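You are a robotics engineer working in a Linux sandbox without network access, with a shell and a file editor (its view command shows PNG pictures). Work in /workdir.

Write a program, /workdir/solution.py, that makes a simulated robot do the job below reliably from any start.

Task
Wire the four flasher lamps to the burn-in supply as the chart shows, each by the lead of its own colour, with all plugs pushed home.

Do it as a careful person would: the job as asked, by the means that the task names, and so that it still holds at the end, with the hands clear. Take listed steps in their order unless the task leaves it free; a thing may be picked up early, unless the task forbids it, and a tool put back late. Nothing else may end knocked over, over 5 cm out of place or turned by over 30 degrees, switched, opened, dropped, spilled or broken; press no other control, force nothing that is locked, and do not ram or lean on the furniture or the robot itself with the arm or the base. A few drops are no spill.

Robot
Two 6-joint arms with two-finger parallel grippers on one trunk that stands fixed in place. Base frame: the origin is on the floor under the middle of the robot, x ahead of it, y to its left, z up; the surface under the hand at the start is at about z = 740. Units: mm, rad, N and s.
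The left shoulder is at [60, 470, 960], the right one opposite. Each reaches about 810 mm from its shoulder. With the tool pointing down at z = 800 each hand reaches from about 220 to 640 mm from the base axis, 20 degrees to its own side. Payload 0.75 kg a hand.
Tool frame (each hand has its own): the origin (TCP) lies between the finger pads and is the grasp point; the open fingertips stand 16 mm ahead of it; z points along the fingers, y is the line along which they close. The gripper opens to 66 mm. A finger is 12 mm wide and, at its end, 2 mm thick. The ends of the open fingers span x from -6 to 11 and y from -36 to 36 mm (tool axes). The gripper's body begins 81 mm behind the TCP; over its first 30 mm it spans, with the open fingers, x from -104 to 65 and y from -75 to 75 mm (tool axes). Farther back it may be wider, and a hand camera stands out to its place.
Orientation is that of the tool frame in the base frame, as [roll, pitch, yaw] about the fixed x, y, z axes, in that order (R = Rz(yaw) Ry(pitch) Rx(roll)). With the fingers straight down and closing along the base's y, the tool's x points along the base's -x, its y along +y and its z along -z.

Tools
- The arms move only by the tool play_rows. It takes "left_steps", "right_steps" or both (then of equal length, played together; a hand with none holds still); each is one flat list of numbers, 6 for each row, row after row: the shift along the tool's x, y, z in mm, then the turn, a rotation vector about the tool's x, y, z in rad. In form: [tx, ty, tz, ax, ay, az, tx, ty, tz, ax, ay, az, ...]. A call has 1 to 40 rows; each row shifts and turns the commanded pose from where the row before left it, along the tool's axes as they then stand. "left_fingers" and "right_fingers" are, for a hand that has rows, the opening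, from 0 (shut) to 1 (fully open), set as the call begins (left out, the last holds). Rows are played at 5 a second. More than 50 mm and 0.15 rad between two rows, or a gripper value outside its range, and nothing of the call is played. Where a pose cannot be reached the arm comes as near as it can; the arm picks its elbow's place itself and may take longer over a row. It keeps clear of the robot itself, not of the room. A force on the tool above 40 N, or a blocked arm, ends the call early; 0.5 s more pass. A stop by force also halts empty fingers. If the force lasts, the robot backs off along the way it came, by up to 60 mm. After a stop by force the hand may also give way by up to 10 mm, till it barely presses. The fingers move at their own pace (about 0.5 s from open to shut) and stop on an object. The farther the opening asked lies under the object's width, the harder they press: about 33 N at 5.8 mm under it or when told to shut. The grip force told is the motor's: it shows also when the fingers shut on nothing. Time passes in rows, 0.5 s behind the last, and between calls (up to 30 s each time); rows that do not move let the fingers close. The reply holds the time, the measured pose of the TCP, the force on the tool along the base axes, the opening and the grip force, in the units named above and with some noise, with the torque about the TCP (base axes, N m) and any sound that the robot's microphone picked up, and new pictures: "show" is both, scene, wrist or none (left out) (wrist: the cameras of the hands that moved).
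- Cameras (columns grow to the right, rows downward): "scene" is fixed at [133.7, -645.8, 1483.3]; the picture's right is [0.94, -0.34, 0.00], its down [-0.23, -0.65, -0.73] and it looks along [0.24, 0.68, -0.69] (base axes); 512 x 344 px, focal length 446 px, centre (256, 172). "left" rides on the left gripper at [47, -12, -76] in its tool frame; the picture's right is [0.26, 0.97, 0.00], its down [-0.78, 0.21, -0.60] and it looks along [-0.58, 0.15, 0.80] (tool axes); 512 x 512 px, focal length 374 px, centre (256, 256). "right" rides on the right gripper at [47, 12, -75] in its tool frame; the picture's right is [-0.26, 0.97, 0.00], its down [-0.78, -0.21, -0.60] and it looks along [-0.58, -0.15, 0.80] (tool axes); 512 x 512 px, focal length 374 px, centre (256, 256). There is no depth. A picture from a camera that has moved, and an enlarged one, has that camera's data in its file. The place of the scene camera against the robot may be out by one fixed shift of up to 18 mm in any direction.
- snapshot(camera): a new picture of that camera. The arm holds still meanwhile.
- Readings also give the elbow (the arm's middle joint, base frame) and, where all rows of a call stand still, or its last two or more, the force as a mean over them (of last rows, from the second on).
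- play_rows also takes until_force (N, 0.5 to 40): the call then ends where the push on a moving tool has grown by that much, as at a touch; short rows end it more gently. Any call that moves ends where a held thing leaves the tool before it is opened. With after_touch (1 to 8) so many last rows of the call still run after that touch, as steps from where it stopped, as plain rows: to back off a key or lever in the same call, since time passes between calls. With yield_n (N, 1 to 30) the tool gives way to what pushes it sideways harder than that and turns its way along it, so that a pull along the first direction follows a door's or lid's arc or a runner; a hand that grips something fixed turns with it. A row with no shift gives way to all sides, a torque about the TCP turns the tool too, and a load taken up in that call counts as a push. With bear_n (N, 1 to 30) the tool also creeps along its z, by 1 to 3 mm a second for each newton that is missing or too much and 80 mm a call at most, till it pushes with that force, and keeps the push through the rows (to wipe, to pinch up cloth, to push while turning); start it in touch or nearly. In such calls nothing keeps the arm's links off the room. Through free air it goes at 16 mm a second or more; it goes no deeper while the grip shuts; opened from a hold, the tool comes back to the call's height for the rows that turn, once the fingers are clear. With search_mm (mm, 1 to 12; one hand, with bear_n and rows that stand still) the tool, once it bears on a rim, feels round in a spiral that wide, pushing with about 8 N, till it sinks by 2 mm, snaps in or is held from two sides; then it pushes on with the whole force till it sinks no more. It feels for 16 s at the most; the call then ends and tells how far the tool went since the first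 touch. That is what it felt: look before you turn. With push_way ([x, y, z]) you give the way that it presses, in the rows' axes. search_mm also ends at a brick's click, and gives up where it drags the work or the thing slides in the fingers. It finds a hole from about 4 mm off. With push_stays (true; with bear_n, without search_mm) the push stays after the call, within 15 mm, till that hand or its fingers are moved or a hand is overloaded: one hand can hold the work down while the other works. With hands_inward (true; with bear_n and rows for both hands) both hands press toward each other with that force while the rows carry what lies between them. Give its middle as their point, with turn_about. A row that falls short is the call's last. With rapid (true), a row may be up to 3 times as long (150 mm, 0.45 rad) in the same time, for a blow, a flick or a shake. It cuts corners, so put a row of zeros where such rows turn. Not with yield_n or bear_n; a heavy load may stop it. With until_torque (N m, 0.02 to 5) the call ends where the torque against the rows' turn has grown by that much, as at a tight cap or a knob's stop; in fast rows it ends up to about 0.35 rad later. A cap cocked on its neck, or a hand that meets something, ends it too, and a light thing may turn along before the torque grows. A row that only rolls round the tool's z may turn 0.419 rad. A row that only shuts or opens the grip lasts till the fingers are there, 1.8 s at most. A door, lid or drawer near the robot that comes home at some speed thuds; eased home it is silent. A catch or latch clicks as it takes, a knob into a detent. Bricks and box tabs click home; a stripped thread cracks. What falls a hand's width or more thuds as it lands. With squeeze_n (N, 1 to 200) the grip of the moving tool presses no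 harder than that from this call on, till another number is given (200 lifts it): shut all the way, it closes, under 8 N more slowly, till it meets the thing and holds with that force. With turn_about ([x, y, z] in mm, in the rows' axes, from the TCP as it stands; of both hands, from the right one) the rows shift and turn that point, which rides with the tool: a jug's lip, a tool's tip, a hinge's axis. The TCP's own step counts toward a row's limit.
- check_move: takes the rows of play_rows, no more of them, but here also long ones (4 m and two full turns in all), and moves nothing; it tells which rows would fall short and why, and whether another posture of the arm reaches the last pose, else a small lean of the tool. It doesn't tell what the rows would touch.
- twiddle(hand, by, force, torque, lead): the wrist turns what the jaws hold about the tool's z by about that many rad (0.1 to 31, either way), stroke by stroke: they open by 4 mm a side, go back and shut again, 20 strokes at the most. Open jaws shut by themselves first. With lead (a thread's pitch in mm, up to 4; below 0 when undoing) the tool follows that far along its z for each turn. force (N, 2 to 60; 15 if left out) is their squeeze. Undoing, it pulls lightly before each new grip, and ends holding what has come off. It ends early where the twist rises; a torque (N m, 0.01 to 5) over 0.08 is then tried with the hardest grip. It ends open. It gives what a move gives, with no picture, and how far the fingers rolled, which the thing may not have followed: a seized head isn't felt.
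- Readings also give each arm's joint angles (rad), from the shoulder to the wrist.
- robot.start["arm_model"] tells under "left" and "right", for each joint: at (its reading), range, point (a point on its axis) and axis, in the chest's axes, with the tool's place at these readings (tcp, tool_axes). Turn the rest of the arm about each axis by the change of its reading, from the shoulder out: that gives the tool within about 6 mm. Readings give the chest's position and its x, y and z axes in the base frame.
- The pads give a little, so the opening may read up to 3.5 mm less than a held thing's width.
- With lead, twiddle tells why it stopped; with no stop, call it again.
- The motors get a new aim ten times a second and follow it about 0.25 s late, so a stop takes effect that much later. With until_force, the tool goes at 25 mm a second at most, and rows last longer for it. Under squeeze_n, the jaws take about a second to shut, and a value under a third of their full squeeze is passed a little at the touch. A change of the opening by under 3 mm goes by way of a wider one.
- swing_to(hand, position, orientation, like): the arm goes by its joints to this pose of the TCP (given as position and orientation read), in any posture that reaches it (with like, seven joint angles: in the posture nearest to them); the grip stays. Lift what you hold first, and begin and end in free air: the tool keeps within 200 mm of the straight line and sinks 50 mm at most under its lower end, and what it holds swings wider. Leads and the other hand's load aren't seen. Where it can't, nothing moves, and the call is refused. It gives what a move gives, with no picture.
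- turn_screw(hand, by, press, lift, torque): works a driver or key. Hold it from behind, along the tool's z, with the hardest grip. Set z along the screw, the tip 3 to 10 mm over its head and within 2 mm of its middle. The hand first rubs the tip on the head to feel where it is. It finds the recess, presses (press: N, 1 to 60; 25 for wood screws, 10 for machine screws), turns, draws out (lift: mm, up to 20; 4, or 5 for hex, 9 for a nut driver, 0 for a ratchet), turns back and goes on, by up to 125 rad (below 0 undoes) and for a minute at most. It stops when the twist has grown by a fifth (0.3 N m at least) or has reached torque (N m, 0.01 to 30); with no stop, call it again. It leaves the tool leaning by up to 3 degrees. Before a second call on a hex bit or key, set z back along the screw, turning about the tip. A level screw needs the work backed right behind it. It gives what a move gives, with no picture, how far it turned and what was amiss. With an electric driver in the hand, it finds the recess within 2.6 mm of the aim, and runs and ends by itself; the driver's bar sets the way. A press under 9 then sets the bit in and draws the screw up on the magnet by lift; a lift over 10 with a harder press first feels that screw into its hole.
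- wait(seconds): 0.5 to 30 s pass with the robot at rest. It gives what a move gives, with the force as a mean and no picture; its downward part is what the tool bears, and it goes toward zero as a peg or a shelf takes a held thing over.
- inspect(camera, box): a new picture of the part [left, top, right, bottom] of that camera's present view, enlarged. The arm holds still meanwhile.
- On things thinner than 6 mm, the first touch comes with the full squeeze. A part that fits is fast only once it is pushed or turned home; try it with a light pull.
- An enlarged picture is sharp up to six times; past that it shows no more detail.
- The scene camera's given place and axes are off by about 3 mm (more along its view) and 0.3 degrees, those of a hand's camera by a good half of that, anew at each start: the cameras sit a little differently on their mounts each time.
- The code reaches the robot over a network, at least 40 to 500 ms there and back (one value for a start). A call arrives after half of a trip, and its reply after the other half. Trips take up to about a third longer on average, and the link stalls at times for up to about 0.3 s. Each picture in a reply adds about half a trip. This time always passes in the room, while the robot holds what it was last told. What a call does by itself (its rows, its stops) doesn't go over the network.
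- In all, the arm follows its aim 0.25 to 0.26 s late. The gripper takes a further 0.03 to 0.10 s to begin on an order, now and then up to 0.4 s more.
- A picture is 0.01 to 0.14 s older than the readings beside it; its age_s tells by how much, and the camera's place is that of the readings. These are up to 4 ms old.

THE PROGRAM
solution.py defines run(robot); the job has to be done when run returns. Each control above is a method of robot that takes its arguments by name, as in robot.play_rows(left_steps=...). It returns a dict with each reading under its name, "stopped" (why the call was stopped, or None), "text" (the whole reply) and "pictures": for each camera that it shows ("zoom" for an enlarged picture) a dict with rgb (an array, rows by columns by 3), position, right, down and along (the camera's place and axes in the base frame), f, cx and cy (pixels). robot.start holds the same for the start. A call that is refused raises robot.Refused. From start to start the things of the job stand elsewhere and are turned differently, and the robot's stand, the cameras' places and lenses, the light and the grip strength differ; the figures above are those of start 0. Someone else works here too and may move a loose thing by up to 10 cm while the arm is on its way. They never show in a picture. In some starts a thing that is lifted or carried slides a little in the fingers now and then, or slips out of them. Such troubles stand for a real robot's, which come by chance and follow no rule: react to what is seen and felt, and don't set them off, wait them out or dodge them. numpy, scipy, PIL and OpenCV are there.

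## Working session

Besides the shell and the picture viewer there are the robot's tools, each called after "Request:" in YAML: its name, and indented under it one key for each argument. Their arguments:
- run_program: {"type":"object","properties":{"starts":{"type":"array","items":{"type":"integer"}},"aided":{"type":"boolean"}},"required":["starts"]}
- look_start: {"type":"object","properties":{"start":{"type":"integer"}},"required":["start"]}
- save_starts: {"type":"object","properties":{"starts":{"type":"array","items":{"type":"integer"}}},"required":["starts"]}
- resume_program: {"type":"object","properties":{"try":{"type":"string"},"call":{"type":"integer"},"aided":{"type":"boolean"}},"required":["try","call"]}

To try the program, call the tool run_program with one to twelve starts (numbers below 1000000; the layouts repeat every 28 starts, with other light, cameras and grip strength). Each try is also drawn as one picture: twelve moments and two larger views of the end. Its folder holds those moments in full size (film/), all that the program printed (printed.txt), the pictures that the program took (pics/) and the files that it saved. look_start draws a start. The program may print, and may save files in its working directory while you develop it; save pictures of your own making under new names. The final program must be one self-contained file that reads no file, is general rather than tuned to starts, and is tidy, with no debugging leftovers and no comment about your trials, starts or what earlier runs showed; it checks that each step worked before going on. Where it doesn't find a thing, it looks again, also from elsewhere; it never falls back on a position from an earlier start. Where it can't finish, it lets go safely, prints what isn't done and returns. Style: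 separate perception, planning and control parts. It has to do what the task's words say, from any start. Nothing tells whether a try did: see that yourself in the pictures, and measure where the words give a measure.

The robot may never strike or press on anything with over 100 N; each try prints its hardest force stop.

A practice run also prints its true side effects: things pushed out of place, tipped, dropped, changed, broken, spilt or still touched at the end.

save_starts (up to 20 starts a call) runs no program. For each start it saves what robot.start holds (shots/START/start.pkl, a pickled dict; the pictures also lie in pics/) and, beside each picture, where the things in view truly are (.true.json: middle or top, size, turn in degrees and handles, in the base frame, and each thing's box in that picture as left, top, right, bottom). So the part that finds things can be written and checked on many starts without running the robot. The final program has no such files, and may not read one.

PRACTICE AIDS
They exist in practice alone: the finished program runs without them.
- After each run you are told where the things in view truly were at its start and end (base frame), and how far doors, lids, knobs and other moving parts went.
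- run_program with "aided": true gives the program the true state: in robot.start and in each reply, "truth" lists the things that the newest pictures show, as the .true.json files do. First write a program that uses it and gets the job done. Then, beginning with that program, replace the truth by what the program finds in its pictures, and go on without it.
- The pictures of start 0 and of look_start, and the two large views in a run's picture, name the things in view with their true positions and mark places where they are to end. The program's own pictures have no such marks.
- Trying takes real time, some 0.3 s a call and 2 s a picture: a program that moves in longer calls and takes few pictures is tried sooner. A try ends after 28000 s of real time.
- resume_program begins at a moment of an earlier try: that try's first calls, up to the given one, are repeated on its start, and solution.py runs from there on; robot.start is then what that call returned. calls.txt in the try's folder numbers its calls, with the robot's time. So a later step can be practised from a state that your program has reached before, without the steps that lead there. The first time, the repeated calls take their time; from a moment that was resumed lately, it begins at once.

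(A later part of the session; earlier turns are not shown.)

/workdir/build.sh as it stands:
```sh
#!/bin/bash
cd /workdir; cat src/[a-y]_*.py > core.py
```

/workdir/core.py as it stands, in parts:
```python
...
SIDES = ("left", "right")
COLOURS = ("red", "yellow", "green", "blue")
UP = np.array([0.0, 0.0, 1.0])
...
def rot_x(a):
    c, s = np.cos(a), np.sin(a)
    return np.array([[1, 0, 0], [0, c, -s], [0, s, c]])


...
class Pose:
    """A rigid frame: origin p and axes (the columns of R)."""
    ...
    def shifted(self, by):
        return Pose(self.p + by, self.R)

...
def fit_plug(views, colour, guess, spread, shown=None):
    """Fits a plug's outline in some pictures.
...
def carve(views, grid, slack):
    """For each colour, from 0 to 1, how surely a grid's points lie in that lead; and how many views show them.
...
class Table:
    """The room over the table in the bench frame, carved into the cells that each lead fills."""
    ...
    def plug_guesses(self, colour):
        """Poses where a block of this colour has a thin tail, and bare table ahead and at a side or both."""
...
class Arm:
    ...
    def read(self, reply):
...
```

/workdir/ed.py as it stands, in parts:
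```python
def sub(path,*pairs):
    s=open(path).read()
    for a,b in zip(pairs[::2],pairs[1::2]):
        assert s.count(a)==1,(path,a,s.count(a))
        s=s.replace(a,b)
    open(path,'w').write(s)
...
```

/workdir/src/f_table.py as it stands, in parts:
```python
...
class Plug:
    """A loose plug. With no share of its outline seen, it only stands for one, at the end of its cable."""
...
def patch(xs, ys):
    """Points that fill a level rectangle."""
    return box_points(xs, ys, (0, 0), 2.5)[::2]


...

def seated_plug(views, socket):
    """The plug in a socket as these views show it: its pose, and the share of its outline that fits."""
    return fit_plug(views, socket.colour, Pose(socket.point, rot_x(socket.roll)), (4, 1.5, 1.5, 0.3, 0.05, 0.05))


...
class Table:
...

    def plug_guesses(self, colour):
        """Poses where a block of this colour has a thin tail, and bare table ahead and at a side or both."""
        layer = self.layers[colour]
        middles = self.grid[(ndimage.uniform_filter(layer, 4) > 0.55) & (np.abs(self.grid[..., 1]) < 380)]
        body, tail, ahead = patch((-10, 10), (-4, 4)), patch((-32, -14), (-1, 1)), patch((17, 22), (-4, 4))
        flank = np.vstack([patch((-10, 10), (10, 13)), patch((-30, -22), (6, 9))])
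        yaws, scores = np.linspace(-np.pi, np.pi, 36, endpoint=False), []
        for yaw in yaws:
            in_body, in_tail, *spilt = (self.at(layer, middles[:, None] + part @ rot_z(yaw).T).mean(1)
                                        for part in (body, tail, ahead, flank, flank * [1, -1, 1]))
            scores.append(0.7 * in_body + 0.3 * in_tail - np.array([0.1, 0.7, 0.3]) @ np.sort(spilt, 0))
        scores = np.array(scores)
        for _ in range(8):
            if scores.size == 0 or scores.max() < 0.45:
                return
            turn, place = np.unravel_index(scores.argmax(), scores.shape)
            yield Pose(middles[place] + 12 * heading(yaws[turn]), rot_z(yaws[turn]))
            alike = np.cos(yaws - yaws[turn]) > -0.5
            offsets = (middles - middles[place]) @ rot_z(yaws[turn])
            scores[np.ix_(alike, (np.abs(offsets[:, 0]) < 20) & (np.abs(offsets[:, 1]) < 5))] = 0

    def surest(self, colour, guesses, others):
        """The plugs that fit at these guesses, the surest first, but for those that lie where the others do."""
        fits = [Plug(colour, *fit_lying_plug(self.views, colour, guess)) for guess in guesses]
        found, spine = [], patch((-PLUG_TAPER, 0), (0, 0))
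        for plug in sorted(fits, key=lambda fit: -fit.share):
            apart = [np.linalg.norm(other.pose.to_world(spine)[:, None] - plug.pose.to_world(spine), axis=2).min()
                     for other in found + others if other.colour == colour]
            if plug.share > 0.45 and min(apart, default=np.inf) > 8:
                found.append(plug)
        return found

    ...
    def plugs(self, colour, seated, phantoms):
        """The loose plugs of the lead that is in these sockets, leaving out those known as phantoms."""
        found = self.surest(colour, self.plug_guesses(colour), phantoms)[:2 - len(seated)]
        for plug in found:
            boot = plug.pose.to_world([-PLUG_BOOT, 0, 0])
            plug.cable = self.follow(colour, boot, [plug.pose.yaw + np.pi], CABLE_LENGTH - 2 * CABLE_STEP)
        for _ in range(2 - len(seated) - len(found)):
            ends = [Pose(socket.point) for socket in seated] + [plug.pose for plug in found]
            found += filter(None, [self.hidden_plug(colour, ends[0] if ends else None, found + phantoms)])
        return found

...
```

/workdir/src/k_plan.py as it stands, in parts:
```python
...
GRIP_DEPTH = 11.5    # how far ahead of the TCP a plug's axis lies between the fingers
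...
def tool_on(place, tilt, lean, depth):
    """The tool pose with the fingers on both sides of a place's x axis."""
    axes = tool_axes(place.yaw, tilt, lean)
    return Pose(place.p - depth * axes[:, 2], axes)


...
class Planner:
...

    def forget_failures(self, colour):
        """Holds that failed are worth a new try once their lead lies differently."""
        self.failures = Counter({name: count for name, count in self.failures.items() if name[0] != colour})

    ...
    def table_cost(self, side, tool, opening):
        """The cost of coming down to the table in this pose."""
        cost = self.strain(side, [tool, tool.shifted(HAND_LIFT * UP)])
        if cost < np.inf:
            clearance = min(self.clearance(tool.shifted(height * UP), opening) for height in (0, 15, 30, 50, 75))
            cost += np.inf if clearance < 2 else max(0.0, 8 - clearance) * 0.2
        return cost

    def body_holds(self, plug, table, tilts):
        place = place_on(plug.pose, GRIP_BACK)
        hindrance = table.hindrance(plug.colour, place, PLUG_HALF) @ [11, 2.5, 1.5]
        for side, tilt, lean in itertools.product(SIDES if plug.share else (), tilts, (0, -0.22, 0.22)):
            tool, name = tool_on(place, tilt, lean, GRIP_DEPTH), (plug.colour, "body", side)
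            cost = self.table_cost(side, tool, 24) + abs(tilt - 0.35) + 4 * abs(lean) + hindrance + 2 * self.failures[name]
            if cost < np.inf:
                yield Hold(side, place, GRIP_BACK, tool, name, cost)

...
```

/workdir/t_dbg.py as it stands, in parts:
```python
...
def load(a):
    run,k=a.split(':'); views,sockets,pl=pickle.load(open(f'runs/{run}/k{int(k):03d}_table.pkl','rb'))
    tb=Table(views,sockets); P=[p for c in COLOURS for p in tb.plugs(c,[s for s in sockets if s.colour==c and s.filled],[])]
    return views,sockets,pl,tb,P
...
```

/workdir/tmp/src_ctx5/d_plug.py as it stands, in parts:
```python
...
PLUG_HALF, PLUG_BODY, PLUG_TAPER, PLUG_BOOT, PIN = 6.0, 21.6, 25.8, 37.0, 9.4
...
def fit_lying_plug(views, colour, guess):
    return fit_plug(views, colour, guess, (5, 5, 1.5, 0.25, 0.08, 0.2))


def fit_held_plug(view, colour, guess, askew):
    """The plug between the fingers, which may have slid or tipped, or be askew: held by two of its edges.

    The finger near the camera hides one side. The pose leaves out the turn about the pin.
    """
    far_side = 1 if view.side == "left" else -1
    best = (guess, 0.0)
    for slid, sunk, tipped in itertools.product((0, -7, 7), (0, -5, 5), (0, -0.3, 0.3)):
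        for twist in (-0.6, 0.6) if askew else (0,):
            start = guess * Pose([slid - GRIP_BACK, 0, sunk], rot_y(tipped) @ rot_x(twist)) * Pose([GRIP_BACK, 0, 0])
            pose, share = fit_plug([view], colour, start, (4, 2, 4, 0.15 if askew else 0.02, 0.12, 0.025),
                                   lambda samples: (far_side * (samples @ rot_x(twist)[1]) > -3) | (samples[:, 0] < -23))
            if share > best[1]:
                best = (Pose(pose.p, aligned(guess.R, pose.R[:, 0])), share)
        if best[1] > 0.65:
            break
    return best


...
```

```bash
cd /workdir && cat runs/026_start19/log.txt | cut -c1-170 | sed -n '95,215p'; ls runs/026_start19 | grep -v "^k\|^ck"
```

```text
sight 0.82 [-0.5  1.1  0.2] [-0.   0.5  2. ] hole [ 0.  -0.4  0.6] roll 0.4
   before [-2.8  0.   0.6]
   push 2 [ 2.5  0.7 -0.1] -9 None
   push 6 [4.7 1.1 0.2] -11 None
   push 10 [9.3 1.3 0.2] -13 snap
   push 12 [ 9.5  1.7 -0. ] -21 None
   push -4 [9.3 0.3 0.3] 3 None
   push 0 [9.4 0.6 0.2] -4 None
overlaps {'r<y': 4, 'r<g': 13, 'y<r': 2, 'y<g': 3, 'y<b': 8, 'g<y': 24, 'b<r': 18, 'b<g': 25}
tasks [(2.5, 'g', -148, 's'), (11.1, 'b', -240, 'l'), (13.6, 'b', -143, 's'), (15.6, 'b', -240, 's'), (21.1, 'b', -143, 'l')]
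== k20 call 242 t 563 b(-241,122,-91|0.97) b(-143,118,-82|0.83) g(-149,73,107|0.77)
MOVE green [-148.8   72.5    4.5] ('green', 3.0, 'left') 5.3 -> (array([-79., -30.,   6.]), 0) cost 7.5
hover cable [0. 0. 0.]
room [24.  17.5] 0.0
again [ 0.8 -1.   5.5]
miss [ 0.9 -0.9  5.3] 3.8
grip 2.7
overlaps {'r<g': 16, 'y<r': 1, 'y<g': 1, 'y<b': 24, 'g<b': 5, 'b<r': 12, 'b<g': 39}
tasks [(-1.5, 'g', -79, 's'), (11.8, 'b', -240, 'l'), (14.3, 'b', -143, 's'), (16.3, 'b', -240, 's'), (21.8, 'b', -143, 'l')]
== k22 call 265 t 636 b(-241,123,-91|0.77) b(-143,118,-82|0.76) g(-80,-9,12|0.85)
MOVE green [-79.5  -8.7   5. ] ('green', 'body', 'right') 0.0 -> supply cost 0.0
hover 0.95 [-0.   0.8  0.5] 5.62 [0.2 0.4 0. ]
room [24. 24.] 0.0
miss [-0.1  0.4  0.6] 0.0
grip 11.3
sight 0.87 [0.4 0.9 0.1] [-0.   1.   1.7] hole [0.  0.5 1.1] roll 0.0
   before [-1.8  0.  -1.1]
   push 2 [ 1.7  0.3 -0.4] -8 None
   push 6 [ 4.3  0.7 -0.4] -10 None
   push 10 [ 8.3  0.9 -0.3] -13 snap
   push 12 [ 8.8  1.2 -0.5] -16 None
   push -4 [ 8.5  0.4 -0.2] 5 None
   push 0 [ 8.6  0.6 -0.2] -1 None
overlaps {'r<g': 16, 'y<r': 1, 'y<b': 9, 'g<y': 29, 'b<r': 13}
tasks [(6.1, 'b', -240, 'l'), (8.6, 'b', -143, 's'), (10.6, 'b', -240, 's'), (16.1, 'b', -143, 'l')]
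== k25 call 297 t 694 b(-241,121,-92|0.94) b(-143,118,-82|0.92)
MOVE blue [-240.9  121.4    6.3] ('blue', 'body', 'right') 1.7 -> (array([-105., -180.,    6.]), -60) cost 3.8
hover 0.92 [-1.3  2.3 -0.4] 6.25 [-3.6  0.6 -0. ]
room [24. 24.] 0.0
miss [-0.3 -1.5  0.2] 0.0
grip 11.0
overlaps {'r<g': 17, 'r<b': 7, 'g<y': 31, 'b<r': 16, 'b<g': 14}
tasks [(0.9, 'b', -104, 'l'), (3.4, 'b', -96, 's'), (9.4, 'b', -104, 's'), (10.9, 'b', -96, 'l')]
== k27 call 318 t 740 b(-104,-180,-59|1.00) b(-96,142,19|0.71)
MOVE blue [-104.3 -180.     6.4] ('blue', 'body', 'right') 0.0 -> lamp cost 0.3
hover 0.89 [-0.8  1.5 -0.2] 6.22 [2.  0.7 0. ]
room [24. 24.] 0.0
again [1.3 1.5 1.6]
miss [0.2 0.6 0.1] 0.0
grip 11.0
sight 0.95 [0.  1.2 0.9] [-0.   1.7  2. ] hole [0.  0.2 1.2] roll -0.2
   before [-2.  -0.  -0.5]
   push 2 [ 1.8  0.4 -0.3] -8 None
   push 6 [ 3.5  0.5 -0.7] -10 None
   push 10 [ 6.1  0.6 -0.3] -13 None
   push 13 [ 8.   1.  -0.2] -18 snap
   push 12 [ 8.1  0.9 -0.3] -18 None
   push -4 [7.7 0.5 0.1] 6 None
   push 0 [7.8 0.7 0.1] 1 None
overlaps {'r<g': 10, 'y<b': 40, 'g<y': 12, 'g<b': 7, 'b<r': 32, 'b<y': 4, 'b<g': 40}
tasks [(2.5, 'b', -127, 's')]
== k30 call 352 t 811 b(-127,118,68|0.65)
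MOVE blue [-127.2  118.     4.4] ('blue', 2.0, 'right') 3.3 -> (array([-66., -15.,   6.]), 0) cost 6.1
hover cable [-0.  -0.5  0. ]
room [24.  18.5] 0.0
miss [ 0.2 -1.7  1.8] 0.0
grip 1.7
overlaps {'r<g': 7, 'y<g': 2, 'y<b': 10, 'g<y': 35, 'b<r': 12, 'b<y': 13, 'b<g': 29}
tasks [(-1.5, 'b', -87, 's')]
== k32 call 373 t 873 b(-87,32,29|0.73)
MOVE blue [-87.5  31.8   5.2] ('blue', 1.0, 'right') 3.4 -> (array([ -66., -105.,    6.]), 0) cost 5.9
hover cable [ 0.  -0.5  0. ]
room [20.5 24. ] 0.0
miss [ 0.8 -0.9  1.8] 0.0
grip 1.5
   !! 386 {'heard': 'pop'}
socket green supply 0.03
PRINT The plug has come out of the green lead's socket on the supply.
overlaps {'r<g': 7, 'y<b': 13, 'g<y': 1, 'g<b': 3, 'b<y': 1, 'b<g': 47}
tasks [(3.2, 'b', -52, 's'), (6.2, 'g', -19, 's')]
== k34 call 394 t 936 b(-52,-53,-2|0.86) g(-19,-37,8|0.93)
MOVE green [-19.4 -37.4   5.3] ('green', 'body', 'right') 0.0 -> supply cost 0.0
hover 0.93 [0.2 0.9 0.5] 5.93 [ 1.2 -0.7 -0. ]
room [24. 24.] 0.0
miss [ 0.1 -0.9 -0.1] 0.0
grip 11.1
sight 0.79 [ 0.2  0.6 -0.4] [-0.   0.1  0.5] hole [0.  0.8 1.1] roll 0.0
   before [-2.  -0.2 -0.4]
   push 2 [ 2.3  0.2 -0.1] -6 None
   push 6 [ 3.6  0.4 -0.2] -11 None
   push 10 [6.6 0.3 0.1] -12 None
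   push 13 [ 8.9  0.6 -0.2] -20 snap
   push 12 [ 8.9  0.6 -0.1] -19 None
   push -4 [ 8.7 -0.2  0.1] 7 None
   push 0 [8.7 0.1 0. ] -2 None
overlaps {'r<g': 11, 'y<g': 1, 'y<b': 9, 'b<y': 8, 'b<g': 14}
tasks [(2.5, 'b', -50, 's')]
== k37 call 427 t 997 b(-51,-71,15|0.87)
MOVE blue [-50.7 -71.1   5.3] ('blue', 'body', 'right') 3.0 -> supply cost 3.0
hover 0.29 [-0. -3.  0.] 5.21 [  4.1 -25.6  -0.9]
PRINT Trying again, as the blue lead is not where it was seen.
overlaps {'r<g': 11, 'y<r': 5, 'y<b': 4, 'b<y': 6, 'b<g': 17}
tasks [(-1.5, 'b', -57, 's')]
== k39 call 446 t 1035 b(-57,-70,20|0.00)
MOVE blue [-57.3 -70.    6. ] ('blue', 4.0, 'right') 4.4 -> (array([-118.,    0.,    6.]), 80) cost 7.9
hover cable [0. 0. 0.]
room [24. 24.] 0.0
miss [ 1.4 -0.   2.1] 0.0
grip 1.5
overlaps {'r<y': 1, 'r<g': 8, 'y<b': 13, 'g<b': 7, 'b<y': 1, 'b<g': 28}
tasks [(2.5, 'b', -71, 's')]
== k41 call 467 t 1074 b(-72,-102,-29|0.83)
MOVE blue [ -71.7 -101.9    6.6] ('blue', 'body', 'right') 5.7 -> supply cost 5.8
hover 0.98 [0.9 1.9 0.5] 5.64 [ 34.2 -14.6  -4.5]
room [24.   9.5] -3.94
miss [ 0.3 -0.2 -0.5] 0.0
grip 13.2
sight 0.67 [-4.8  0.7  0.3] [-0.  -1.7 -1.3] hole [0.  0.5 0.2] roll 0.0
   before [-2.8  0.8 -0.3]
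   push 2 [-0.3  0.9 -0.7] -9 None
   push 6 [ 0.1  0.8 -0.6] -8 None
calls.txt
film
film.png
log.txt
pics
printed.txt
solution.py
times.txt
```

```bash
cd /workdir && cat runs/026_start19/printed.txt | cut -c1-250 | tail -40; cat src/e_fixture.py | sed -n '1,141p'
```

```text
The plug has come out of the green lead's socket on the supply.
Trying again, as the blue lead is not where it was seen.
All four lamps are wired, and all eight plugs are home.
# ======================================================================================
# Perception: supply, lamps and chart
# ======================================================================================

SOCKET_HEIGHT, SOCKET_PITCH, SOCKET_RADIUS = 36.0, 44.0, 3.5
STRIPE_SIZE, STRIPE_DROP = (11, 54), 26.5    # a lamp's coloured stripe, and how far it lies under the socket


@dataclass(eq=False)
class Socket:
    kind: str
    colour: str
    point: np.ndarray
    filled: bool = False
    roll: float = 0.0

    def __str__(self):
        return f"the {self.colour} lead's socket on the {self.kind}"


def upright_grid(frame, ys, zs):
    """Points of a frame's yz plane, with z down the rows and y along them."""
    y, z = np.meshgrid(ys, zs)
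    return frame.to_world(np.stack([np.zeros_like(y), y, z], -1))


def mosaic(views, grid, normal, layers):
    """Blends layers(view) of all views on a flat grid, the sharpest views counting most."""
    sums, total = 0.0, 1e-12
    for view in views:
        shown, *images = view.drape(grid, *layers(view))
        weight = shown * view.sharpness(grid, normal) ** 2
        sums, total = sums + np.array(images) * weight, total + weight
    return np.float32(sums / total), total > 1e-6


def front_planes(points):
    """Upright planes that face the robot and hold many points of the room, the fullest first."""
    height = points[:, 2] - TABLE_GUESS
    flat = points[(height > 5) & (height < 90) & (np.abs(points[:, 0] - 500) < 160), :2]
    while len(flat) >= 8:
        best = np.zeros(len(flat), bool)
        for slope in np.arange(-0.3, 0.301, 0.004):
            x = flat[:, 0] - slope * flat[:, 1]
            near = np.abs(x[:, None] - x) < 1.5
            best = max(best, near[near.sum(1).argmax()], key=np.sum)
        if best.sum() < 8:
            return
        for reach in (1.5, 1.0, 0.7):
            line = np.polyfit(flat[best, 1], flat[best, 0], 1)
            miss = np.abs(np.polyval(line, flat[:, 1]) - flat[:, 0])
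            best = miss <= max(reach, np.sort(miss)[7])
        yield Pose([line[1], 0, 0], rot_z(-np.arctan(line[0])))
        flat = flat[miss > 3]


def socket_likeness(grey, kind, pitch):
    """How much each pixel looks like the middle of a dark hole of the supply, or of a lamp's light ring."""
    half = int(5.4 / pitch)
    beyond = np.hypot(*np.mgrid[-half:half + 1, -half:half + 1]) * pitch - SOCKET_RADIUS
    pattern = np.tanh(beyond / 0.5) if kind == "supply" else np.exp(-(beyond / 0.6) ** 2)
    grain = np.random.default_rng(0).normal(0, 0.003, grey.shape)
    padded = np.pad(np.float32(grey + grain), half, "edge")
    if kind == "lamp":
        padded -= cv2.GaussianBlur(padded, (0, 0), 1.5 / pitch)
        pattern -= cv2.GaussianBlur(pattern, (0, 0), 1.5 / pitch)
    return cv2.matchTemplate(padded, np.float32(pattern), cv2.TM_CCOEFF_NORMED)


def peak(image, grid, allowed=True):
    """The grid point of the highest allowed pixel, and its value."""
    at = np.unravel_index(np.argmax(np.where(allowed, image, -np.inf)), image.shape)
    return grid[at], float(image[at])


def find_front(views, points):
    """The supply's sockets from left to right and each lamp's socket by colour, as far as they are seen."""
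    pitch = 0.5
    for plane in front_planes(points):
        grid = upright_grid(plane, np.arange(520, -520, -pitch), TABLE_GUESS + np.arange(62, -12, -pitch))
        (grey, *colours), _ = mosaic(views, grid, -plane.R[:, 0],
                                     lambda view: [view.grey] + [view.colour(c) for c in COLOURS])
        holes = socket_likeness(grey, "supply", pitch)
        places = (1.5 - np.arange(4)) * SOCKET_PITCH
        near = ndimage.maximum_filter(holes, 9)
        middle, score = peak(np.min([np.roll(near, int(y / pitch), 1) for y in places], 0), grid)
        if score < 0.7:
            continue
        supply = [peak(holes, grid, np.linalg.norm(grid - middle - y * plane.R[:, 1], axis=-1) < 6)[0] for y in places]
        rings, lamps = socket_likeness(grey, "lamp", pitch), {}
        for colour, layer in zip(COLOURS, colours):
            stripe = ndimage.uniform_filter(layer, [int(side / pitch) for side in STRIPE_SIZE])
            stripe = np.roll(stripe, -int(STRIPE_DROP / pitch), 0)
            allowed = (stripe > 0.4) & (np.abs(grid[..., 2] - middle[2]) < 9) & (rings > 0.4)
            if allowed.any():
                lamps[colour] = peak(rings + stripe, grid, allowed)[0]
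        return supply, lamps
    return [], {}


def bench_frame(supply, lamps):
    """The frame on the table under the middle of the supply's front: x into the supply, y along the sockets."""
    points = np.array(supply + list(lamps.values()))
    along = np.linalg.svd(points - points.mean(0))[2][0]
    along *= np.sign(along[1])
    into = unit(np.cross(along, UP))
    up = np.cross(into, along)
    return Pose(np.mean(supply, 0) - SOCKET_HEIGHT * up, np.array([into, along, up]).T)


def read_chart(views, bench):
    """The colours of the chart's rows from the top, which is from socket 1 on; None if the views don't agree."""
    grid = upright_grid(bench * Pose([200, 0, 0]), np.arange(330, -330, -1.0), np.arange(300, -30, -1.0))
    votes = Counter()
    for view in views:
        shown, hsv, *colours = view.drape(grid, view.hsv, *[view.colour(c) for c in COLOURS])
        paper = shown & (hsv[..., 1] < 0.16) & (hsv[..., 2] > 0.6 * np.percentile(view.hsv[..., 2], 97))
        between = np.roll(paper, 7, 0) & np.roll(paper, -7, 0)
        lines = [ndimage.binary_opening(ndimage.binary_dilation(between & (layer > 0.3), np.ones((3, 1))),
                                        np.ones((1, 11))) for layer in colours]
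        for column in np.flatnonzero(np.all([line.any(0) for line in lines], 0)):
            rows = np.array([np.median(np.flatnonzero(line[:, column])) for line in lines])
            gaps = np.diff(np.sort(rows))
            if gaps.min() > max(20, 0.6 * gaps.max()):
                votes[tuple(COLOURS[k] for k in np.argsort(rows))] += 1
    for order, count in votes.most_common(1):
        if count >= 25 and count > 0.8 * sum(votes.values()):
            return order
    return None


def find_socket(view, socket, near):
    """The socket's middle in a close view, within a few mm of near; None if it does not show."""
    pitch = 0.15
    steps = np.arange(11, -11, -pitch)
    grid = upright_grid(Pose(near), steps, steps)
    likeness = socket_likeness(view.drape(grid, view.grey)[1], socket.kind, pitch)
    point, score = peak(likeness, grid, np.linalg.norm(grid - near, axis=-1) < 5.5)
    return point if score > {"supply": 0.7, "lamp": 0.45}[socket.kind] else None
```

```bash
cd /workdir && for d in runs/024_* runs/026_*; do grep -H "PRINT" $d/log.txt | grep -v "All four" | sed 's/runs\///; s/\/log.txt:PRINT//' ; done | cut -c1-150; for d in runs/024_* runs/026_*; do echo $d $(grep -c "^MOVE" $d/log.txt) $(tail -1 $d/times.txt); done
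```

```text
024_start13 Trying again, as the plug lies so in the hand that it can't go into the green lead's socket on the supply.
024_start15 Trying again, as the left arm was stopped: stopped in row 6 (left hand): the held thing left the tool; the commanded pose is now the measu
024_start18 Trying again, as the left arm was stopped: stopped in row 1 (left hand): the force on the tool passed its limit at 40 N (the readings are 
024_start18 Trying again, as the fingers shut to 0.0 mm, which is not the green lead.
024_start18 Trying again, as the left hand can't reach a pose on its way.
024_start4 Trying again, as the left arm was stopped: stopped in row 4 (left hand): the held thing left the tool; the commanded pose is now the measur
024_start4 Trying again, as the right arm was stopped: stopped in row 11 (right hand): the force on the tool passed its limit at 40 N (the readings ar
024_start4 The plug has come out of the yellow lead's socket on the supply.
024_start4 The plug has come out of the blue lead's socket on the supply.
024_start8 Trying again, as the lead slipped in the left hand.
024_start8 The plug has come out of the red lead's socket on the lamp.
024_start8 Trying again, as the left arm was stopped: stopped in row 3 (left hand): the force on the tool passed its limit at 79 N (the readings are f
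024_start8 Trying again, as the blue lead is not where it was seen.
024_start8 Trying again, as the blue lead is not where it was seen.
024_start8 Trying again, as the blue lead is not where it was seen.
024_start8 Trying again, as the blue lead is not where it was seen.
024_start8 Trying again, as the left arm was stopped: stopped in row 1 (left hand): the force on the tool passed its limit at 40 N (the readings are f
024_start8 Trying again, as the blue lead is not where it was seen.
024_start8 Trying again, as the blue lead is not where it was seen.
024_start8 Trying again, as the blue lead is not where it was seen.
024_start8 Trying again, as the blue lead is not where it was seen.
024_start8 Trying again, as the blue lead is not where it was seen.
024_start8 Trying again, as the blue lead is not where it was seen.
024_start8 Trying again, as the blue lead is not where it was seen.
024_start8 Trying again, as the blue lead is not where it was seen.
024_start8 Trying again, as the blue lead is not where it was seen.
026_start19 The plug has come out of the green lead's socket on the supply.
026_start19 Trying again, as the blue lead is not where it was seen.
026_start20 Trying again, as the fingers shut to 12.2 mm, which is not the yellow lead alone.
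026_start20 Trying again, as the fingers shut to 12.0 mm, which is not the yellow lead alone.
026_start20 Trying again, as the plug lies so in the hand that it can't go into the blue lead's socket on the supply.
026_start20 Trying again, as the blue lead is not where it was seen.
026_start20 Trying again, as the fingers shut to 0.0 mm, which is not the blue lead alone.
026_start20 Trying again, as the fingers shut to 0.0 mm, which is not the blue lead alone.
026_start20 Trying again, as the blue lead is not where it was seen.
026_start20 Trying again, as the blue lead is not where it was seen.
026_start20 Trying again, as the blue lead is not where it was seen.
026_start24 Trying again, as the green plug does not show between the fingers.
026_start24 The plug has come out of the green lead's socket on the lamp.
026_start25 The plug has come out of the green lead's socket on the lamp.
026_start27 Trying again, as another lead lies on the blue one.
026_start27 Trying again, as another lead lies on the blue one.
026_start30 Trying again, as the left arm was stopped: stopped in row 1 (left hand): the force on the tool passed its limit at 40 N (the readings are 
026_start31 Trying again, as another lead lies on the blue one.
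026_start31 Trying again, as another lead lies on the blue one.
026_start31 Trying again, as another lead lies on the blue one.
026_start31 Trying again, as another lead lies on the blue one.
026_start31 Trying again, as another lead lies on the green one.
026_start31 The plug has come out of the yellow lead's socket on the supply.
runs/024_start10 13 398 play_rows 1.3 1137 818.9 None
runs/024_start13 13 397 play_rows 1.6 1100 763.1 None
runs/024_start15 12 393 play_rows 1.2 1161 791.6 None
runs/024_start17 13 400 play_rows 1.4 1216 920.3 None
runs/024_start18 18 500 play_rows 1.6 1549 1089.7 None
runs/024_start4 23 655 play_rows 1.0 1979 1541.0 None
runs/024_start6 15 447 play_rows 2.0 1368 972.2 None
runs/024_start8 32 899 play_rows 2.1 4755 2688.2 None
runs/026_start19 17 549 play_rows 1.0 1203 1092.7 None
runs/026_start20 27 680 play_rows 1.0 1538 1424.2 None
runs/026_start24 19 557 play_rows 1.0 1324 1266.1 None
runs/026_start25 16 481 play_rows 1.0 1067 996.6 None
runs/026_start27 16 458 play_rows 0.9 998 907.2 None
runs/026_start29 11 365 play_rows 0.9 812 769.8 None
runs/026_start30 15 449 play_rows 0.9 1050 1021.8 None
runs/026_start31 23 613 play_rows 1.1 1504 1447.1 None
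runs/026_start35 13 413 play_rows 0.8 1008 948.0 None
runs/026_start50 13 404 play_rows 1.0 926 816.1 None
runs/026_start51 12 386 play_rows 1.1 869 802.8 None
runs/026_start54 11 362 play_rows 0.9 817 765.1 None
```

```bash
cd /workdir && grep -B14 -A12 "does not show between" runs/026_start24/log.txt | cut -c1-170; echo ------; grep -B12 -A42 "lies so in the hand" runs/026_start20/log.txt | cut -c1-170; echo -----;  grep -B12 -A6 "79 N" runs/024_start8/log.txt | cut -c1-220 | head -40
```

```text
   push 13 [ 8.8 -0.9 -0.2] -23 snap
   push 12 [ 8.9 -0.8 -0.2] -21 None
   push -4 [8.4 0.  0.1] 6 None
   push 0 [ 8.4 -0.2  0.2] -2 None
overlaps {'r<y': 3, 'r<g': 37, 'y<r': 10, 'y<g': 30, 'y<b': 9, 'g<r': 37, 'g<y': 13, 'g<b': 10, 'b<g': 32}
tasks [(2.5, 'g', -86, 's')]
== k40 call 465 t 1135 g(-87,112,97|0.58)
MOVE green [-86.8 111.9   6.7] ('green', 'body', 'left') 4.8 -> supply cost 5.6
hover 0.44 [ 1.6  0.1 -0.2] 6.29 [-17.7 -11.8   1.8]
room [6.5 6.5] 0.0
miss [-0.7 -0.2  1. ] 0.0
grip 10.8
   !! 473 {'heard': 'pop'}
sight 0.36 [-0.5  1.7  7.4] [ 0.   3.9 -0.3] hole [ 0.  -0.1  0.3] roll -0.3
PRINT Trying again, as the green plug does not show between the fingers.
socket green lamp 0.0
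PRINT The plug has come out of the green lead's socket on the lamp.
overlaps {'r<y': 1, 'r<g': 10, 'y<r': 9, 'y<g': 17, 'y<b': 12, 'g<r': 27, 'g<y': 5, 'b<g': 12}
tasks [(-1.7, 'g', -57, 's'), (3.8, 'g', -53, 'l'), (5.0, 'g', -53, 's'), (9.8, 'g', -57, 'l')]
== k43 call 489 t 1209 g(-53,97,53|0.64) g(-57,-61,88|0.64)
MOVE green [-57.1 -60.6   5.7] ('green', 'body', 'right') 0.6 -> supply cost 0.9
hover 0.91 [-0.1 -1.4 -0.6] 5.23 [-0.4 -5.3  0. ]
room [24. 20.] 0.0
again [-1.8 -0.5 -1.3]
miss [-0.6  0.5 -0.6] 0.0
grip 11.0
sight 0.74 [-0.1 -0.4 -0.8] [-0.   3.2  0.1] hole [ 0.  -0.1  0.9] roll 0.0
------
room [24. 24.] 0.0
miss [-0.4  0.2 -0.2] 0.0
grip 11.3
overlaps {'y<r': 1, 'y<g': 3, 'y<b': 1, 'g<b': 8, 'b<y': 40, 'b<g': 6}
tasks [(-1.5, 'b', -125, 's')]
== k46 call 513 t 1173 b(-126,-147,123|0.95)
MOVE blue [-125.5 -147.3    4.2] ('blue', 'body', 'right') 1.5 -> supply cost 2.1
hover 0.96 [-0.4 -0.6  1.3] 4.98 [-32.4  -0.4   0.1]
room [ 9.5 24. ] 3.97
miss [-0.7 -1.3 -0.3] 0.0
grip 12.5
sight 0.78 [0.6 0.3 5.4] [  0.4 -19.7   2.2] hole None roll 0.2
PRINT Trying again, as the plug lies so in the hand that it can't go into the blue lead's socket on the supply.
overlaps {'r<y': 7, 'r<b': 5, 'y<r': 22, 'y<g': 8, 'g<b': 6, 'b<r': 96, 'b<g': 63}
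tasks [(2.5, 'b', -110, 's')]
== k49 call 537 t 1233 b(-111,-51,96|0.50)
MOVE blue [-110.8  -50.7    8. ] ('blue', 'body', 'right') 6.5 -> supply cost 7.2
hover 0.31 [-2.  -1.3  0.5] 8.17 [-26.8  -4.4   1.1]
PRINT Trying again, as the blue lead is not where it was seen.
overlaps {'r<y': 14, 'r<b': 4, 'y<r': 35, 'y<g': 1, 'y<b': 1, 'g<b': 9, 'b<r': 127, 'b<g': 79}
tasks [(2.5, 'b', -91, 's')]
== k51 call 556 t 1268 b(-92,-38,110|0.00)
MOVE blue [-91.7 -37.6   6. ] ('blue', 1.0, 'right') 10.5 -> (array([-209.,  -75.,    6.]), 100) cost 13.8
hover cable [-0.   0.5  0. ]
room [6. 6.] 0.0
miss [0.7 1.  1.6] 0.0
grip 0.0
PRINT Trying again, as the fingers shut to 0.0 mm, which is not the blue lead alone.
overlaps {'r<y': 19, 'r<b': 4, 'y<r': 32, 'y<b': 1, 'g<b': 5, 'b<r': 129, 'b<g': 66}
tasks [(2.5, 'b', -102, 's')]
== k53 call 579 t 1314 b(-103,-24,129|0.00)
MOVE blue [-102.5  -24.     6. ] ('blue', 2.0, 'right') 10.8 -> (array([-209.,    0.,    6.]), 80) cost 14.4
hover cable [ 0. -2.  0.]
room [6. 6.] 0.0
miss [ 1.2 -0.1  0.1] 0.0
grip 0.0
PRINT Trying again, as the fingers shut to 0.0 mm, which is not the blue lead alone.
overlaps {'r<y': 12, 'y<r': 27, 'y<g': 8, 'g<r': 1, 'g<b': 10, 'b<r': 62, 'b<g': 71}
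tasks [(2.5, 'b', -91, 's')]
== k55 call 596 t 1342 b(-92,-21,2|0.56)
MOVE blue [-91.5 -21.1   5.6] ('blue', 4.0, 'right') 4.4 -> (array([ -79., -270.,    6.]), -20) cost 8.2
hover cable None
PRINT Trying again, as the blue lead is not where it was seen.
overlaps {'r<y': 13, 'y<r': 29, 'y<g': 7, 'g<b': 10, 'b<r': 67, 'b<g': 61}
tasks [(2.5, 'b', -90, 's')]
== k57 call 609 t 1360 b(-91,-21,-0|0.59)
MOVE blue [-90.7 -21.1   4.6] ('blue', 5.0, 'right') 4.7 -> (array([-105., -195.,    6.]), 80) cost 9.1
hover cable None
PRINT Trying again, as the blue lead is not where it was seen.
overlaps {'r<y': 11, 'y<r': 31, 'y<g': 4, 'y<b': 2, 'g<r': 1, 'g<b': 12, 'b<r': 69, 'b<g': 59}
tasks [(2.5, 'b', -90, 's')]
== k59 call 622 t 1378 b(-91,-21,1|0.62)
MOVE blue [-90.8 -20.9   4.8] ('blue', 4.0, 'right') 6.1 -> (array([-105., -240.,    6.]), 0) cost 9.6
hover cable None
PRINT Trying again, as the blue lead is not where it was seen.
-----
   push 0 [ 8.8 -0.3  0.9] 2 None
overlaps {'r<y': 13}
tasks [(5.5, 'b', -199, 's'), (7.2, 'g', -202, 'l'), (9.0, 'g', -158, 's'), (11.0, 'g', -202, 's'), (11.7, 'b', -178, 'l')]
== k22 call 264 t 902 b(-179,59,-4|0.66) b(-199,75,19|0.48) g(-159,-186,76|0.75) g(-202,-176,77|0.63)
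MOVE blue [-199.1   75.     1.4] ('blue', 'body', 'left') 2.5 -> supply cost 2.6
hover 0.6 [-3.9  0.5  4.5] 6.18 [-3.4 -4.6  0.1]
miss [ 0.5 -0.7 -1.1]
grip 12.1
sight 0.62 [ 8.1  3.  -2.4] [  0.9 -10.8   9.1] hole [ 0. -1.  0.] roll -0.1
sight 0.68 [ 0.   0.2 -0. ] [ 0.  -0.4  0.3] hole [ 0.  -1.  -0.3] roll -0.1
   before [-14.1  -6.6  -3.5]
   push 2 [-14.5 -10.7  -8.1] -26 None
   !! 281 {'stopped in row 3 (left hand)': 'the force on the tool passed its limit at 79 N (the readings are from after the stop); the commanded pose is now the measured one'}
STOP [-35.7 -19.   48.7] [ 1.2 -3.2 -4.5] 11.3
PRINT Trying again, as the left arm was stopped: stopped in row 3 (left hand): the force on the tool passed its limit at 79 N (the readings are from after the stop); the commanded pose is now the measured one.
overlaps {'r<y': 8}
tasks [(-2.0, 'b', -48, 's'), (4.0, 'b', -40, 's'), (4.2, 'b', -40, 'l'), (6.5, 'g', -201, 'l'), (9.0, 'g', -158, 's')]
== k26 call 300 t 1105 b(-48,253,34|0.00) b(-40,16,-20|0.00) g(-159,-186,76|0.72) g(-202,-176,77|0.71)
MOVE blue [-48.4 253.2   6. ] ('blue', 3.0, 'left') 11.5 -> (array([-118.,  240.,    6.]), 40) cost 14.0
hover cable None
PRINT Trying again, as the blue lead is not where it was seen.
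```

```bash
cd /workdir && cp -r src tmp/src_ctx6 && cat > t_raise.py <<'EOF'
import dev,core,time; from dev import *
core.log=lambda *a:None
def guesses(tb,colour,h):
    grid=tb.grid+h*UP
    keep=tb.layers,tb.grid
    tb.layers=dict(zip(COLOURS,carve(tb.views,grid,0)[0]*tb.unmarked)); tb.grid=grid
    g=list(tb.plug_guesses(colour)); tb.layers,tb.grid=keep
    return g
for a in sys.argv[1:]:
    run,k,colour=a.split(':'); views,sockets,pl=pickle.load(open(f'runs/{run}/k{int(k):03d}_table.pkl','rb'))
    tb=Table(views,sockets); print(a,len(views))
    for h in (0,9,18,27):
        t=time.time(); res=[]
        for g in guesses(tb,colour,h):
            p,s=fit_plug(views,colour,g,(5,5,1.5,0.25,0.08,0.2) if h==0 else (5,5,5,0.25,0.35,0.25))
            res.append((s,p))
        res.sort(key=lambda r:-r[0])
        print('  h',h,round(time.time()-t,1),[(round(s,2),p.p.round().tolist(),round(p.yaw*57.3),round(p.R[2,0]*57.3)) for s,p in res[:3]])
EOF
python t_raise.py 026_start20:49:blue 026_start20:51:blue 026_start20:53:blue 026_start20:55:blue 026_start20:59:blue 026_start20:61:blue 026_start19:39:blue 026_start24:40:green 024_start8:26:blue 2>&1 | cut -c1-220
```

```text
026_start20:49:blue 6
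  h 0 0.8 [(0.42, [-115.0, -64.0, 6.0], 129, 1), (0.36, [-132.0, -27.0, 7.0], 112, -12), (0.27, [-127.0, -43.0, 9.0], -109, -14)]
  h 9 0.8 [(0.89, [-102.0, -15.0, 17.0], 16, -6), (0.89, [-102.0, -15.0, 17.0], 16, -6), (0.7, [-126.0, -22.0, 19.0], -164, 6)]
  h 18 0.7 [(0.89, [-102.0, -15.0, 17.0], 16, -6), (0.89, [-102.0, -15.0, 17.0], 16, -6), (0.54, [-136.0, -32.0, 22.0], -140, 10)]
  h 27 0.3 [(0.34, [-39.0, -252.0, 32.0], -51, 3), (0.23, [-78.0, -200.0, 29.0], 122, -4)]
026_start20:51:blue 10
  h 0 0.4 [(0.39, [-114.0, -64.0, 7.0], 127, 1), (0.28, [-85.0, -90.0, 4.0], -29, -2), (0.19, [-107.0, -4.0, 9.0], 92, -3)]
  h 9 1.1 [(0.89, [-102.0, -15.0, 17.0], 16, -6), (0.88, [-102.0, -15.0, 17.0], 16, -6), (0.69, [-126.0, -22.0, 20.0], -163, 7)]
  h 18 1.0 [(0.89, [-102.0, -15.0, 17.0], 17, -6), (0.89, [-102.0, -15.0, 17.0], 16, -6), (0.69, [-126.0, -22.0, 20.0], -163, 8)]
  h 27 0.4 [(0.42, [-38.0, -250.0, 34.0], -47, 5), (0.26, [-65.0, -233.0, 30.0], -83, 0), (0.26, [-80.0, -144.0, 34.0], 101, 7)]
026_start20:53:blue 10
  h 0 0.4 [(0.4, [-115.0, -65.0, 7.0], 127, 2), (0.25, [-95.0, -105.0, 4.0], -81, -3), (0.23, [-103.0, -6.0, 9.0], 86, -2)]
  h 9 1.1 [(0.86, [-101.0, -16.0, 17.0], 14, -10), (0.85, [-101.0, -16.0, 17.0], 15, -10), (0.67, [-125.0, -22.0, 21.0], -165, 11)]
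  h 18 1.1 [(0.85, [-101.0, -16.0, 17.0], 14, -10), (0.85, [-101.0, -16.0, 17.0], 14, -10), (0.51, [-134.0, -31.0, 24.0], -146, 12)]
  h 27 0.4 [(0.39, [-36.0, -253.0, 37.0], -46, 9), (0.24, [-80.0, -145.0, 34.0], 101, 7)]
026_start20:55:blue 6
  h 0 0.8 [(0.62, [-109.0, -56.0, 8.0], 96, -4), (0.6, [-107.0, -81.0, 9.0], -83, -9), (0.56, [-110.0, -59.0, 8.0], 102, -2)]
  h 9 0.8 [(0.6, [-108.0, -74.0, 13.0], -80, -10), (0.58, [-111.0, -62.0, 13.0], 104, 0), (0.51, [-112.0, -41.0, 13.0], 102, -2)]
  h 18 0.7 [(0.6, [-110.0, -70.0, 17.0], -86, 3), (0.54, [-109.0, -71.0, 19.0], -79, -5), (0.53, [-112.0, -47.0, 18.0], 94, -11)]
  h 27 0.3 [(0.45, [-115.0, -30.0, 30.0], 97, 15), (0.34, [-68.0, -201.0, 35.0], 114, 14), (0.33, [-38.0, -252.0, 32.0], -50, 2)]
026_start20:59:blue 6
  h 0 0.7 [(0.62, [-91.0, -21.0, 5.0], 1, -25), (0.56, [-110.0, -57.0, 8.0], 99, -2), (0.55, [-107.0, -81.0, 9.0], -84, -7)]
  h 9 0.8 [(0.61, [-109.0, -81.0, 15.0], -84, -4), (0.61, [-108.0, -75.0, 14.0], -80, -10), (0.56, [-93.0, -18.0, 8.0], 9, -20)]
  h 18 0.8 [(0.6, [-110.0, -71.0, 18.0], -86, 2), (0.54, [-110.0, -70.0, 19.0], -79, -6), (0.47, [-114.0, -44.0, 21.0], 103, 0)]
  h 27 0.3 [(0.47, [-116.0, -30.0, 29.0], 97, 5), (0.45, [-38.0, -252.0, 33.0], -49, 5), (0.36, [-66.0, -206.0, 34.0], 116, 14)]
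026_start20:61:blue 6
  h 0 0.8 [(0.59, [-91.0, -20.0, 5.0], 1, -24), (0.58, [-110.0, -57.0, 8.0], 99, -2), (0.49, [-111.0, -63.0, 8.0], 108, -7)]
  h 9 0.7 [(0.6, [-109.0, -74.0, 14.0], -79, -12), (0.57, [-112.0, -63.0, 15.0], 104, 1), (0.55, [-93.0, -19.0, 8.0], 6, -20)]
  h 18 0.8 [(0.61, [-110.0, -72.0, 17.0], -84, -4), (0.54, [-110.0, -71.0, 19.0], -78, -10), (0.48, [-115.0, -46.0, 23.0], 105, 6)]
  h 27 0.4 [(0.49, [-116.0, -29.0, 28.0], 97, 2), (0.44, [-114.0, -54.0, 28.0], -86, 4), (0.43, [-35.0, -253.0, 36.0], -46, 9)]
026_start19:39:blue 10
  h 0 1.0 [(0.83, [-51.0, -71.0, 5.0], 16, -24), (0.66, [-72.0, -77.0, 13.0], -164, 21), (0.57, [-73.0, -77.0, 13.0], -166, 17)]
  h 9 0.7 [(0.83, [-51.0, -71.0, 4.0], 16, -25), (0.82, [-51.0, -71.0, 4.0], 16, -25), (0.82, [-51.0, -71.0, 4.0], 17, -25)]
  h 18 0.4 [(0.82, [-51.0, -71.0, 4.0], 17, -25), (0.33, [-128.0, -94.0, 17.0], -163, -14)]
  h 27 0.1 []
026_start24:40:green 6
  h 0 0.3 [(0.58, [-87.0, 112.0, 7.0], 97, -10), (0.46, [-84.0, 88.0, 9.0], -82, 5)]
  h 9 0.3 [(0.72, [-87.0, 113.0, 5.0], 94, -30), (0.57, [-85.0, 91.0, 17.0], -83, 27), (0.53, [-84.0, 90.0, 15.0], -81, 20)]
  h 18 0.3 [(0.44, [-86.0, 86.0, 20.0], -91, 27), (0.38, [-93.0, 61.0, 32.0], -105, 7), (0.34, [-82.0, 117.0, 18.0], 84, -8)]
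  h 27 0.2 [(0.38, [-86.0, 92.0, 23.0], 80, -24), (0.25, [-88.0, 68.0, 37.0], -91, 29)]
024_start8:26:blue 10
  h 0 0.1 []
  h 9 0.1 []
  h 18 0.1 []
  h 27 0.1 []
```

```bash
cd /workdir && cat > tmp/e1.py <<'EOF'
import sys; sys.path.insert(0,'/workdir')
from ed import *
# ---- raised or pitched plugs
sub('src/d_plug.py','''def fit_held_plug(view''','''def fit_loose_plug(views, colour, guess):
    """A plug that lies flat or, if that fits clearly better, one that a cable holds up."""
    flat = fit_lying_plug(views, colour, guess) if guess.p[2] < 2 * PLUG_HALF else (guess, 0.0)
    if flat[1] > 0.8:
        return flat
    pose, share = fit_plug(views, colour, guess.shifted(4 * UP), (5, 5, 5, 0.25, 0.35, 0.25))
    return (pose, share - 0.1) if share > max(flat[1] + 0.1, 0.65) and pose.p[2] > 2 else flat


def fit_held_plug(view''')
sub('src/f_table.py','''    def plug_guesses(self, colour):
        """Poses where a block of this colour has a thin tail, and bare table ahead and at a side or both."""
        layer = self.layers[colour]
        middles = self.grid[(ndimage.uniform_filter(layer, 4) > 0.55) & (np.abs(self.grid[..., 1]) < 380)]
''','''    def plug_guesses(self, colour, height):
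        """Poses at a height where a block of this colour has a thin tail, and nothing ahead and at a side or both."""
        grid, index = self.grid + height * UP, COLOURS.index(colour)
        layer = carve(self.views, grid, 0)[0][index] * self.unmarked[index] if height else self.layers[colour]
        middles = grid[(ndimage.uniform_filter(layer, 4) > 0.55) & (np.abs(grid[..., 1]) < 380)]
''',
'''        fits = [Plug(colour, *fit_lying_plug(self.views, colour, guess)) for guess in guesses]
        found, spine = [], patch((-PLUG_TAPER, 0), (0, 0))
        for plug in sorted(fits, key=lambda fit: -fit.share):
''','''        fits = [Plug(colour, *fit_loose_plug(self.views, colour, guess)) for guess in guesses]
        found, spine = [], patch((-PLUG_TAPER, 0), (0, 0))
        for plug in sorted([*fits, *known], key=lambda fit: -fit.share):
''',
'''    def surest(self, colour, guesses, others):
        """The plugs that fit at these guesses, the surest first, but for those that lie where the others do."""
''','''    def surest(self, colour, guesses, others, known=()):
        """The known plugs and those that fit at these guesses, the surest first, but none where the others lie."""
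''',
'''        found = self.surest(colour, self.plug_guesses(colour), phantoms)[:2 - len(seated)]
''','''        found, wanted = [], 2 - len(seated)
        for height in (0, 10, 22):
            if sum(plug.share > 0.7 for plug in found) < wanted:
                found = self.surest(colour, self.plug_guesses(colour, height), phantoms, found)[:wanted]
''',
'''        for _ in range(2 - len(seated) - len(found)):''','''        for _ in range(wanted - len(found)):''',
'''def seated_plug(views, socket):
    """The plug in a socket as these views show it: its pose, and the share of its outline that fits."""
    return fit_plug(views, socket.colour, Pose(socket.point, rot_x(socket.roll)), (4, 1.5, 1.5, 0.3, 0.05, 0.05))
''','''def plug_depth(views, socket):
    """How far beyond the front of its socket a plug's face shows, but for an offset; None if it shows too little."""
    pose, share = fit_plug(views, socket.colour, Pose(socket.point, rot_x(socket.roll)), (4, 1.5, 1.5, 0.3, 0.05, 0.05))
    return pose.p[0] - socket.point[0] if share > 0.45 else None
''')
sub('src/k_plan.py','''        for side, tilt, lean in itertools.product(SIDES if plug.share else (), tilts, (0, -0.22, 0.22)):
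            tool, name = tool_on(place, tilt, lean, GRIP_DEPTH), (plug.colour, "body", side)
            cost = self.table_cost(side, tool, 24) + abs(tilt - 0.35) + 4 * abs(lean) + hindrance + 2 * self.failures[name]
''','''        pitch = np.arcsin(plug.pose.R[2, 0])
        for side, tilt, lean in itertools.product(SIDES if plug.share else (), tilts, (0, -0.22, 0.22)):
            tool, name = tool_on(place, tilt + pitch, lean, GRIP_DEPTH), (plug.colour, "body", side)
            cost = (self.table_cost(side, tool, 24) + abs(tilt - 0.35) + 4 * abs(lean)
                    + hindrance + 2 * self.failures[name])
''',
'''    def forget_failures(self, colour):''','''    def note_failure(self, hold, sides):
        self.failures.update((*hold.name[:2], side) for side in sides)

    def forget_failures(self, colour):''')
EOF
python tmp/e1.py && ./build.sh && cat t_plan.py && cat > t_cmp.py <<'EOF'
"""plugs found now vs. those logged in the run"""
import dev,core,glob,re,time; from dev import *
core.log=lambda *a:None
for run in sys.argv[1:]:
    logged={int(m[1]):m[2] for m in re.finditer(r'== k(\d+) call \d+ t \d+ ?(.*)',open(f'runs/{run}/log.txt').read())}
    for f in sorted(glob.glob(f'runs/{run}/k*_table.pkl')):
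        k=int(f[-13:-10]); views,sockets,pl=pickle.load(open(f,'rb')); tb=Table(views,sockets); t=time.time()
        P=[p for c in COLOURS if any(s.colour==c and not s.filled for s in sockets) for p in tb.plugs(c,[s for s in sockets if s.colour==c and s.filled],[])]
        old=[(m[1],float(m[2]),float(m[3]),float(m[4]),float(m[5])) for m in re.finditer(r'(\w)\((-?\d+),(-?\d+),(-?\d+)\|([\d.]+)\)',logged[k])]
        for p in P:
            same=[o for o in old if o[0]==p.colour[0] and np.hypot(o[1]-p.pose.p[0],o[2]-p.pose.p[1])<2.5 and abs(o[4]-p.share)<0.03]
            if not same: print(run,k,p.colour,p.pose.p.round().tolist(),round(p.pose.yaw*57.3),'pitch',round(p.pose.R[2,0]*57.3),round(p.share,2),'old',[o[1:] for o in old if o[0]==p.colour[0]],round(time.time()-t),flush=True)
EOF
(python t_cmp.py 026_start20 026_start19 026_start27 > tmp/c1.txt 2>&1 &  python t_cmp.py 026_start24 026_start31 026_start25 > tmp/c2.txt 2>&1; wait); cat tmp/c1.txt tmp/c2.txt
```

```text
import dev,core; from dev import *
core.log=lambda *a:print('   ',*a)
ims=[];lab=[]
for a in sys.argv[1:]:
    run,k=a.split(':'); views,sockets,pl=pickle.load(open(f'runs/{run}/k{int(k):03d}_table.pkl','rb'))
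    t=time.time(); tb=Table(views,sockets); t1=time.time()-t
    P=[p for c in COLOURS for p in tb.plugs(c,[s for s in sockets if s.colour==c and s.filled],[])]; t2=time.time()-t
    print(a,len(views),' '.join(f'{p.colour[0]}({p.pose.p[0]:.0f},{p.pose.p[1]:.0f},{p.pose.yaw*57.3:.0f}|{p.share:.2f})' for p in P))
    pl.laid=pl.laid[:-1]; m=pl.next_move(P,tb)
    if m: print('    MOVE',m.plug.colour,m.plug.pose.p,m.hold.name,m.hold.back,round(m.hold.cost,1),'->',m.socket.kind if m.socket else (m.goal.p,round(m.goal.yaw*57.3)),'cost',round(m.cost,1))
    print('    t',round(t1,1),round(t2,1),round(time.time()-t,1))
    ims.append(draw_table(tb,P,[m.goal] if m else [])[:300,50:790]); lab.append(a)
save(ims,2,flip=False,labels=lab)
026_start20 49 blue [-102.0, -15.0, 17.0] 16 pitch -6 0.79 old [(-111.0, -51.0, 96.0, 0.5)] 2
026_start20 51 blue [-102.0, -15.0, 17.0] 16 pitch -6 0.79 old [(-92.0, -38.0, 110.0, 0.0)] 1
026_start20 53 blue [-101.0, -16.0, 17.0] 15 pitch -10 0.75 old [(-103.0, -24.0, 129.0, 0.0)] 1
026_start20 55 blue [-109.0, -56.0, 8.0] 96 pitch -4 0.62 old [(-92.0, -21.0, 2.0, 0.56)] 2
026_start19 39 blue [-51.0, -71.0, 5.0] 16 pitch -24 0.83 old [(-57.0, -70.0, 20.0, 0.0)] 1
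026_start24 40 green [-87.0, 113.0, 5.0] 94 pitch -30 0.62 old [(-87.0, 112.0, 97.0, 0.58)] 1
026_start24 43 green [-53.0, 95.0, 6.0] 44 pitch -31 0.71 old [(-53.0, 97.0, 53.0, 0.64), (-57.0, -61.0, 88.0, 0.64)] 2
```

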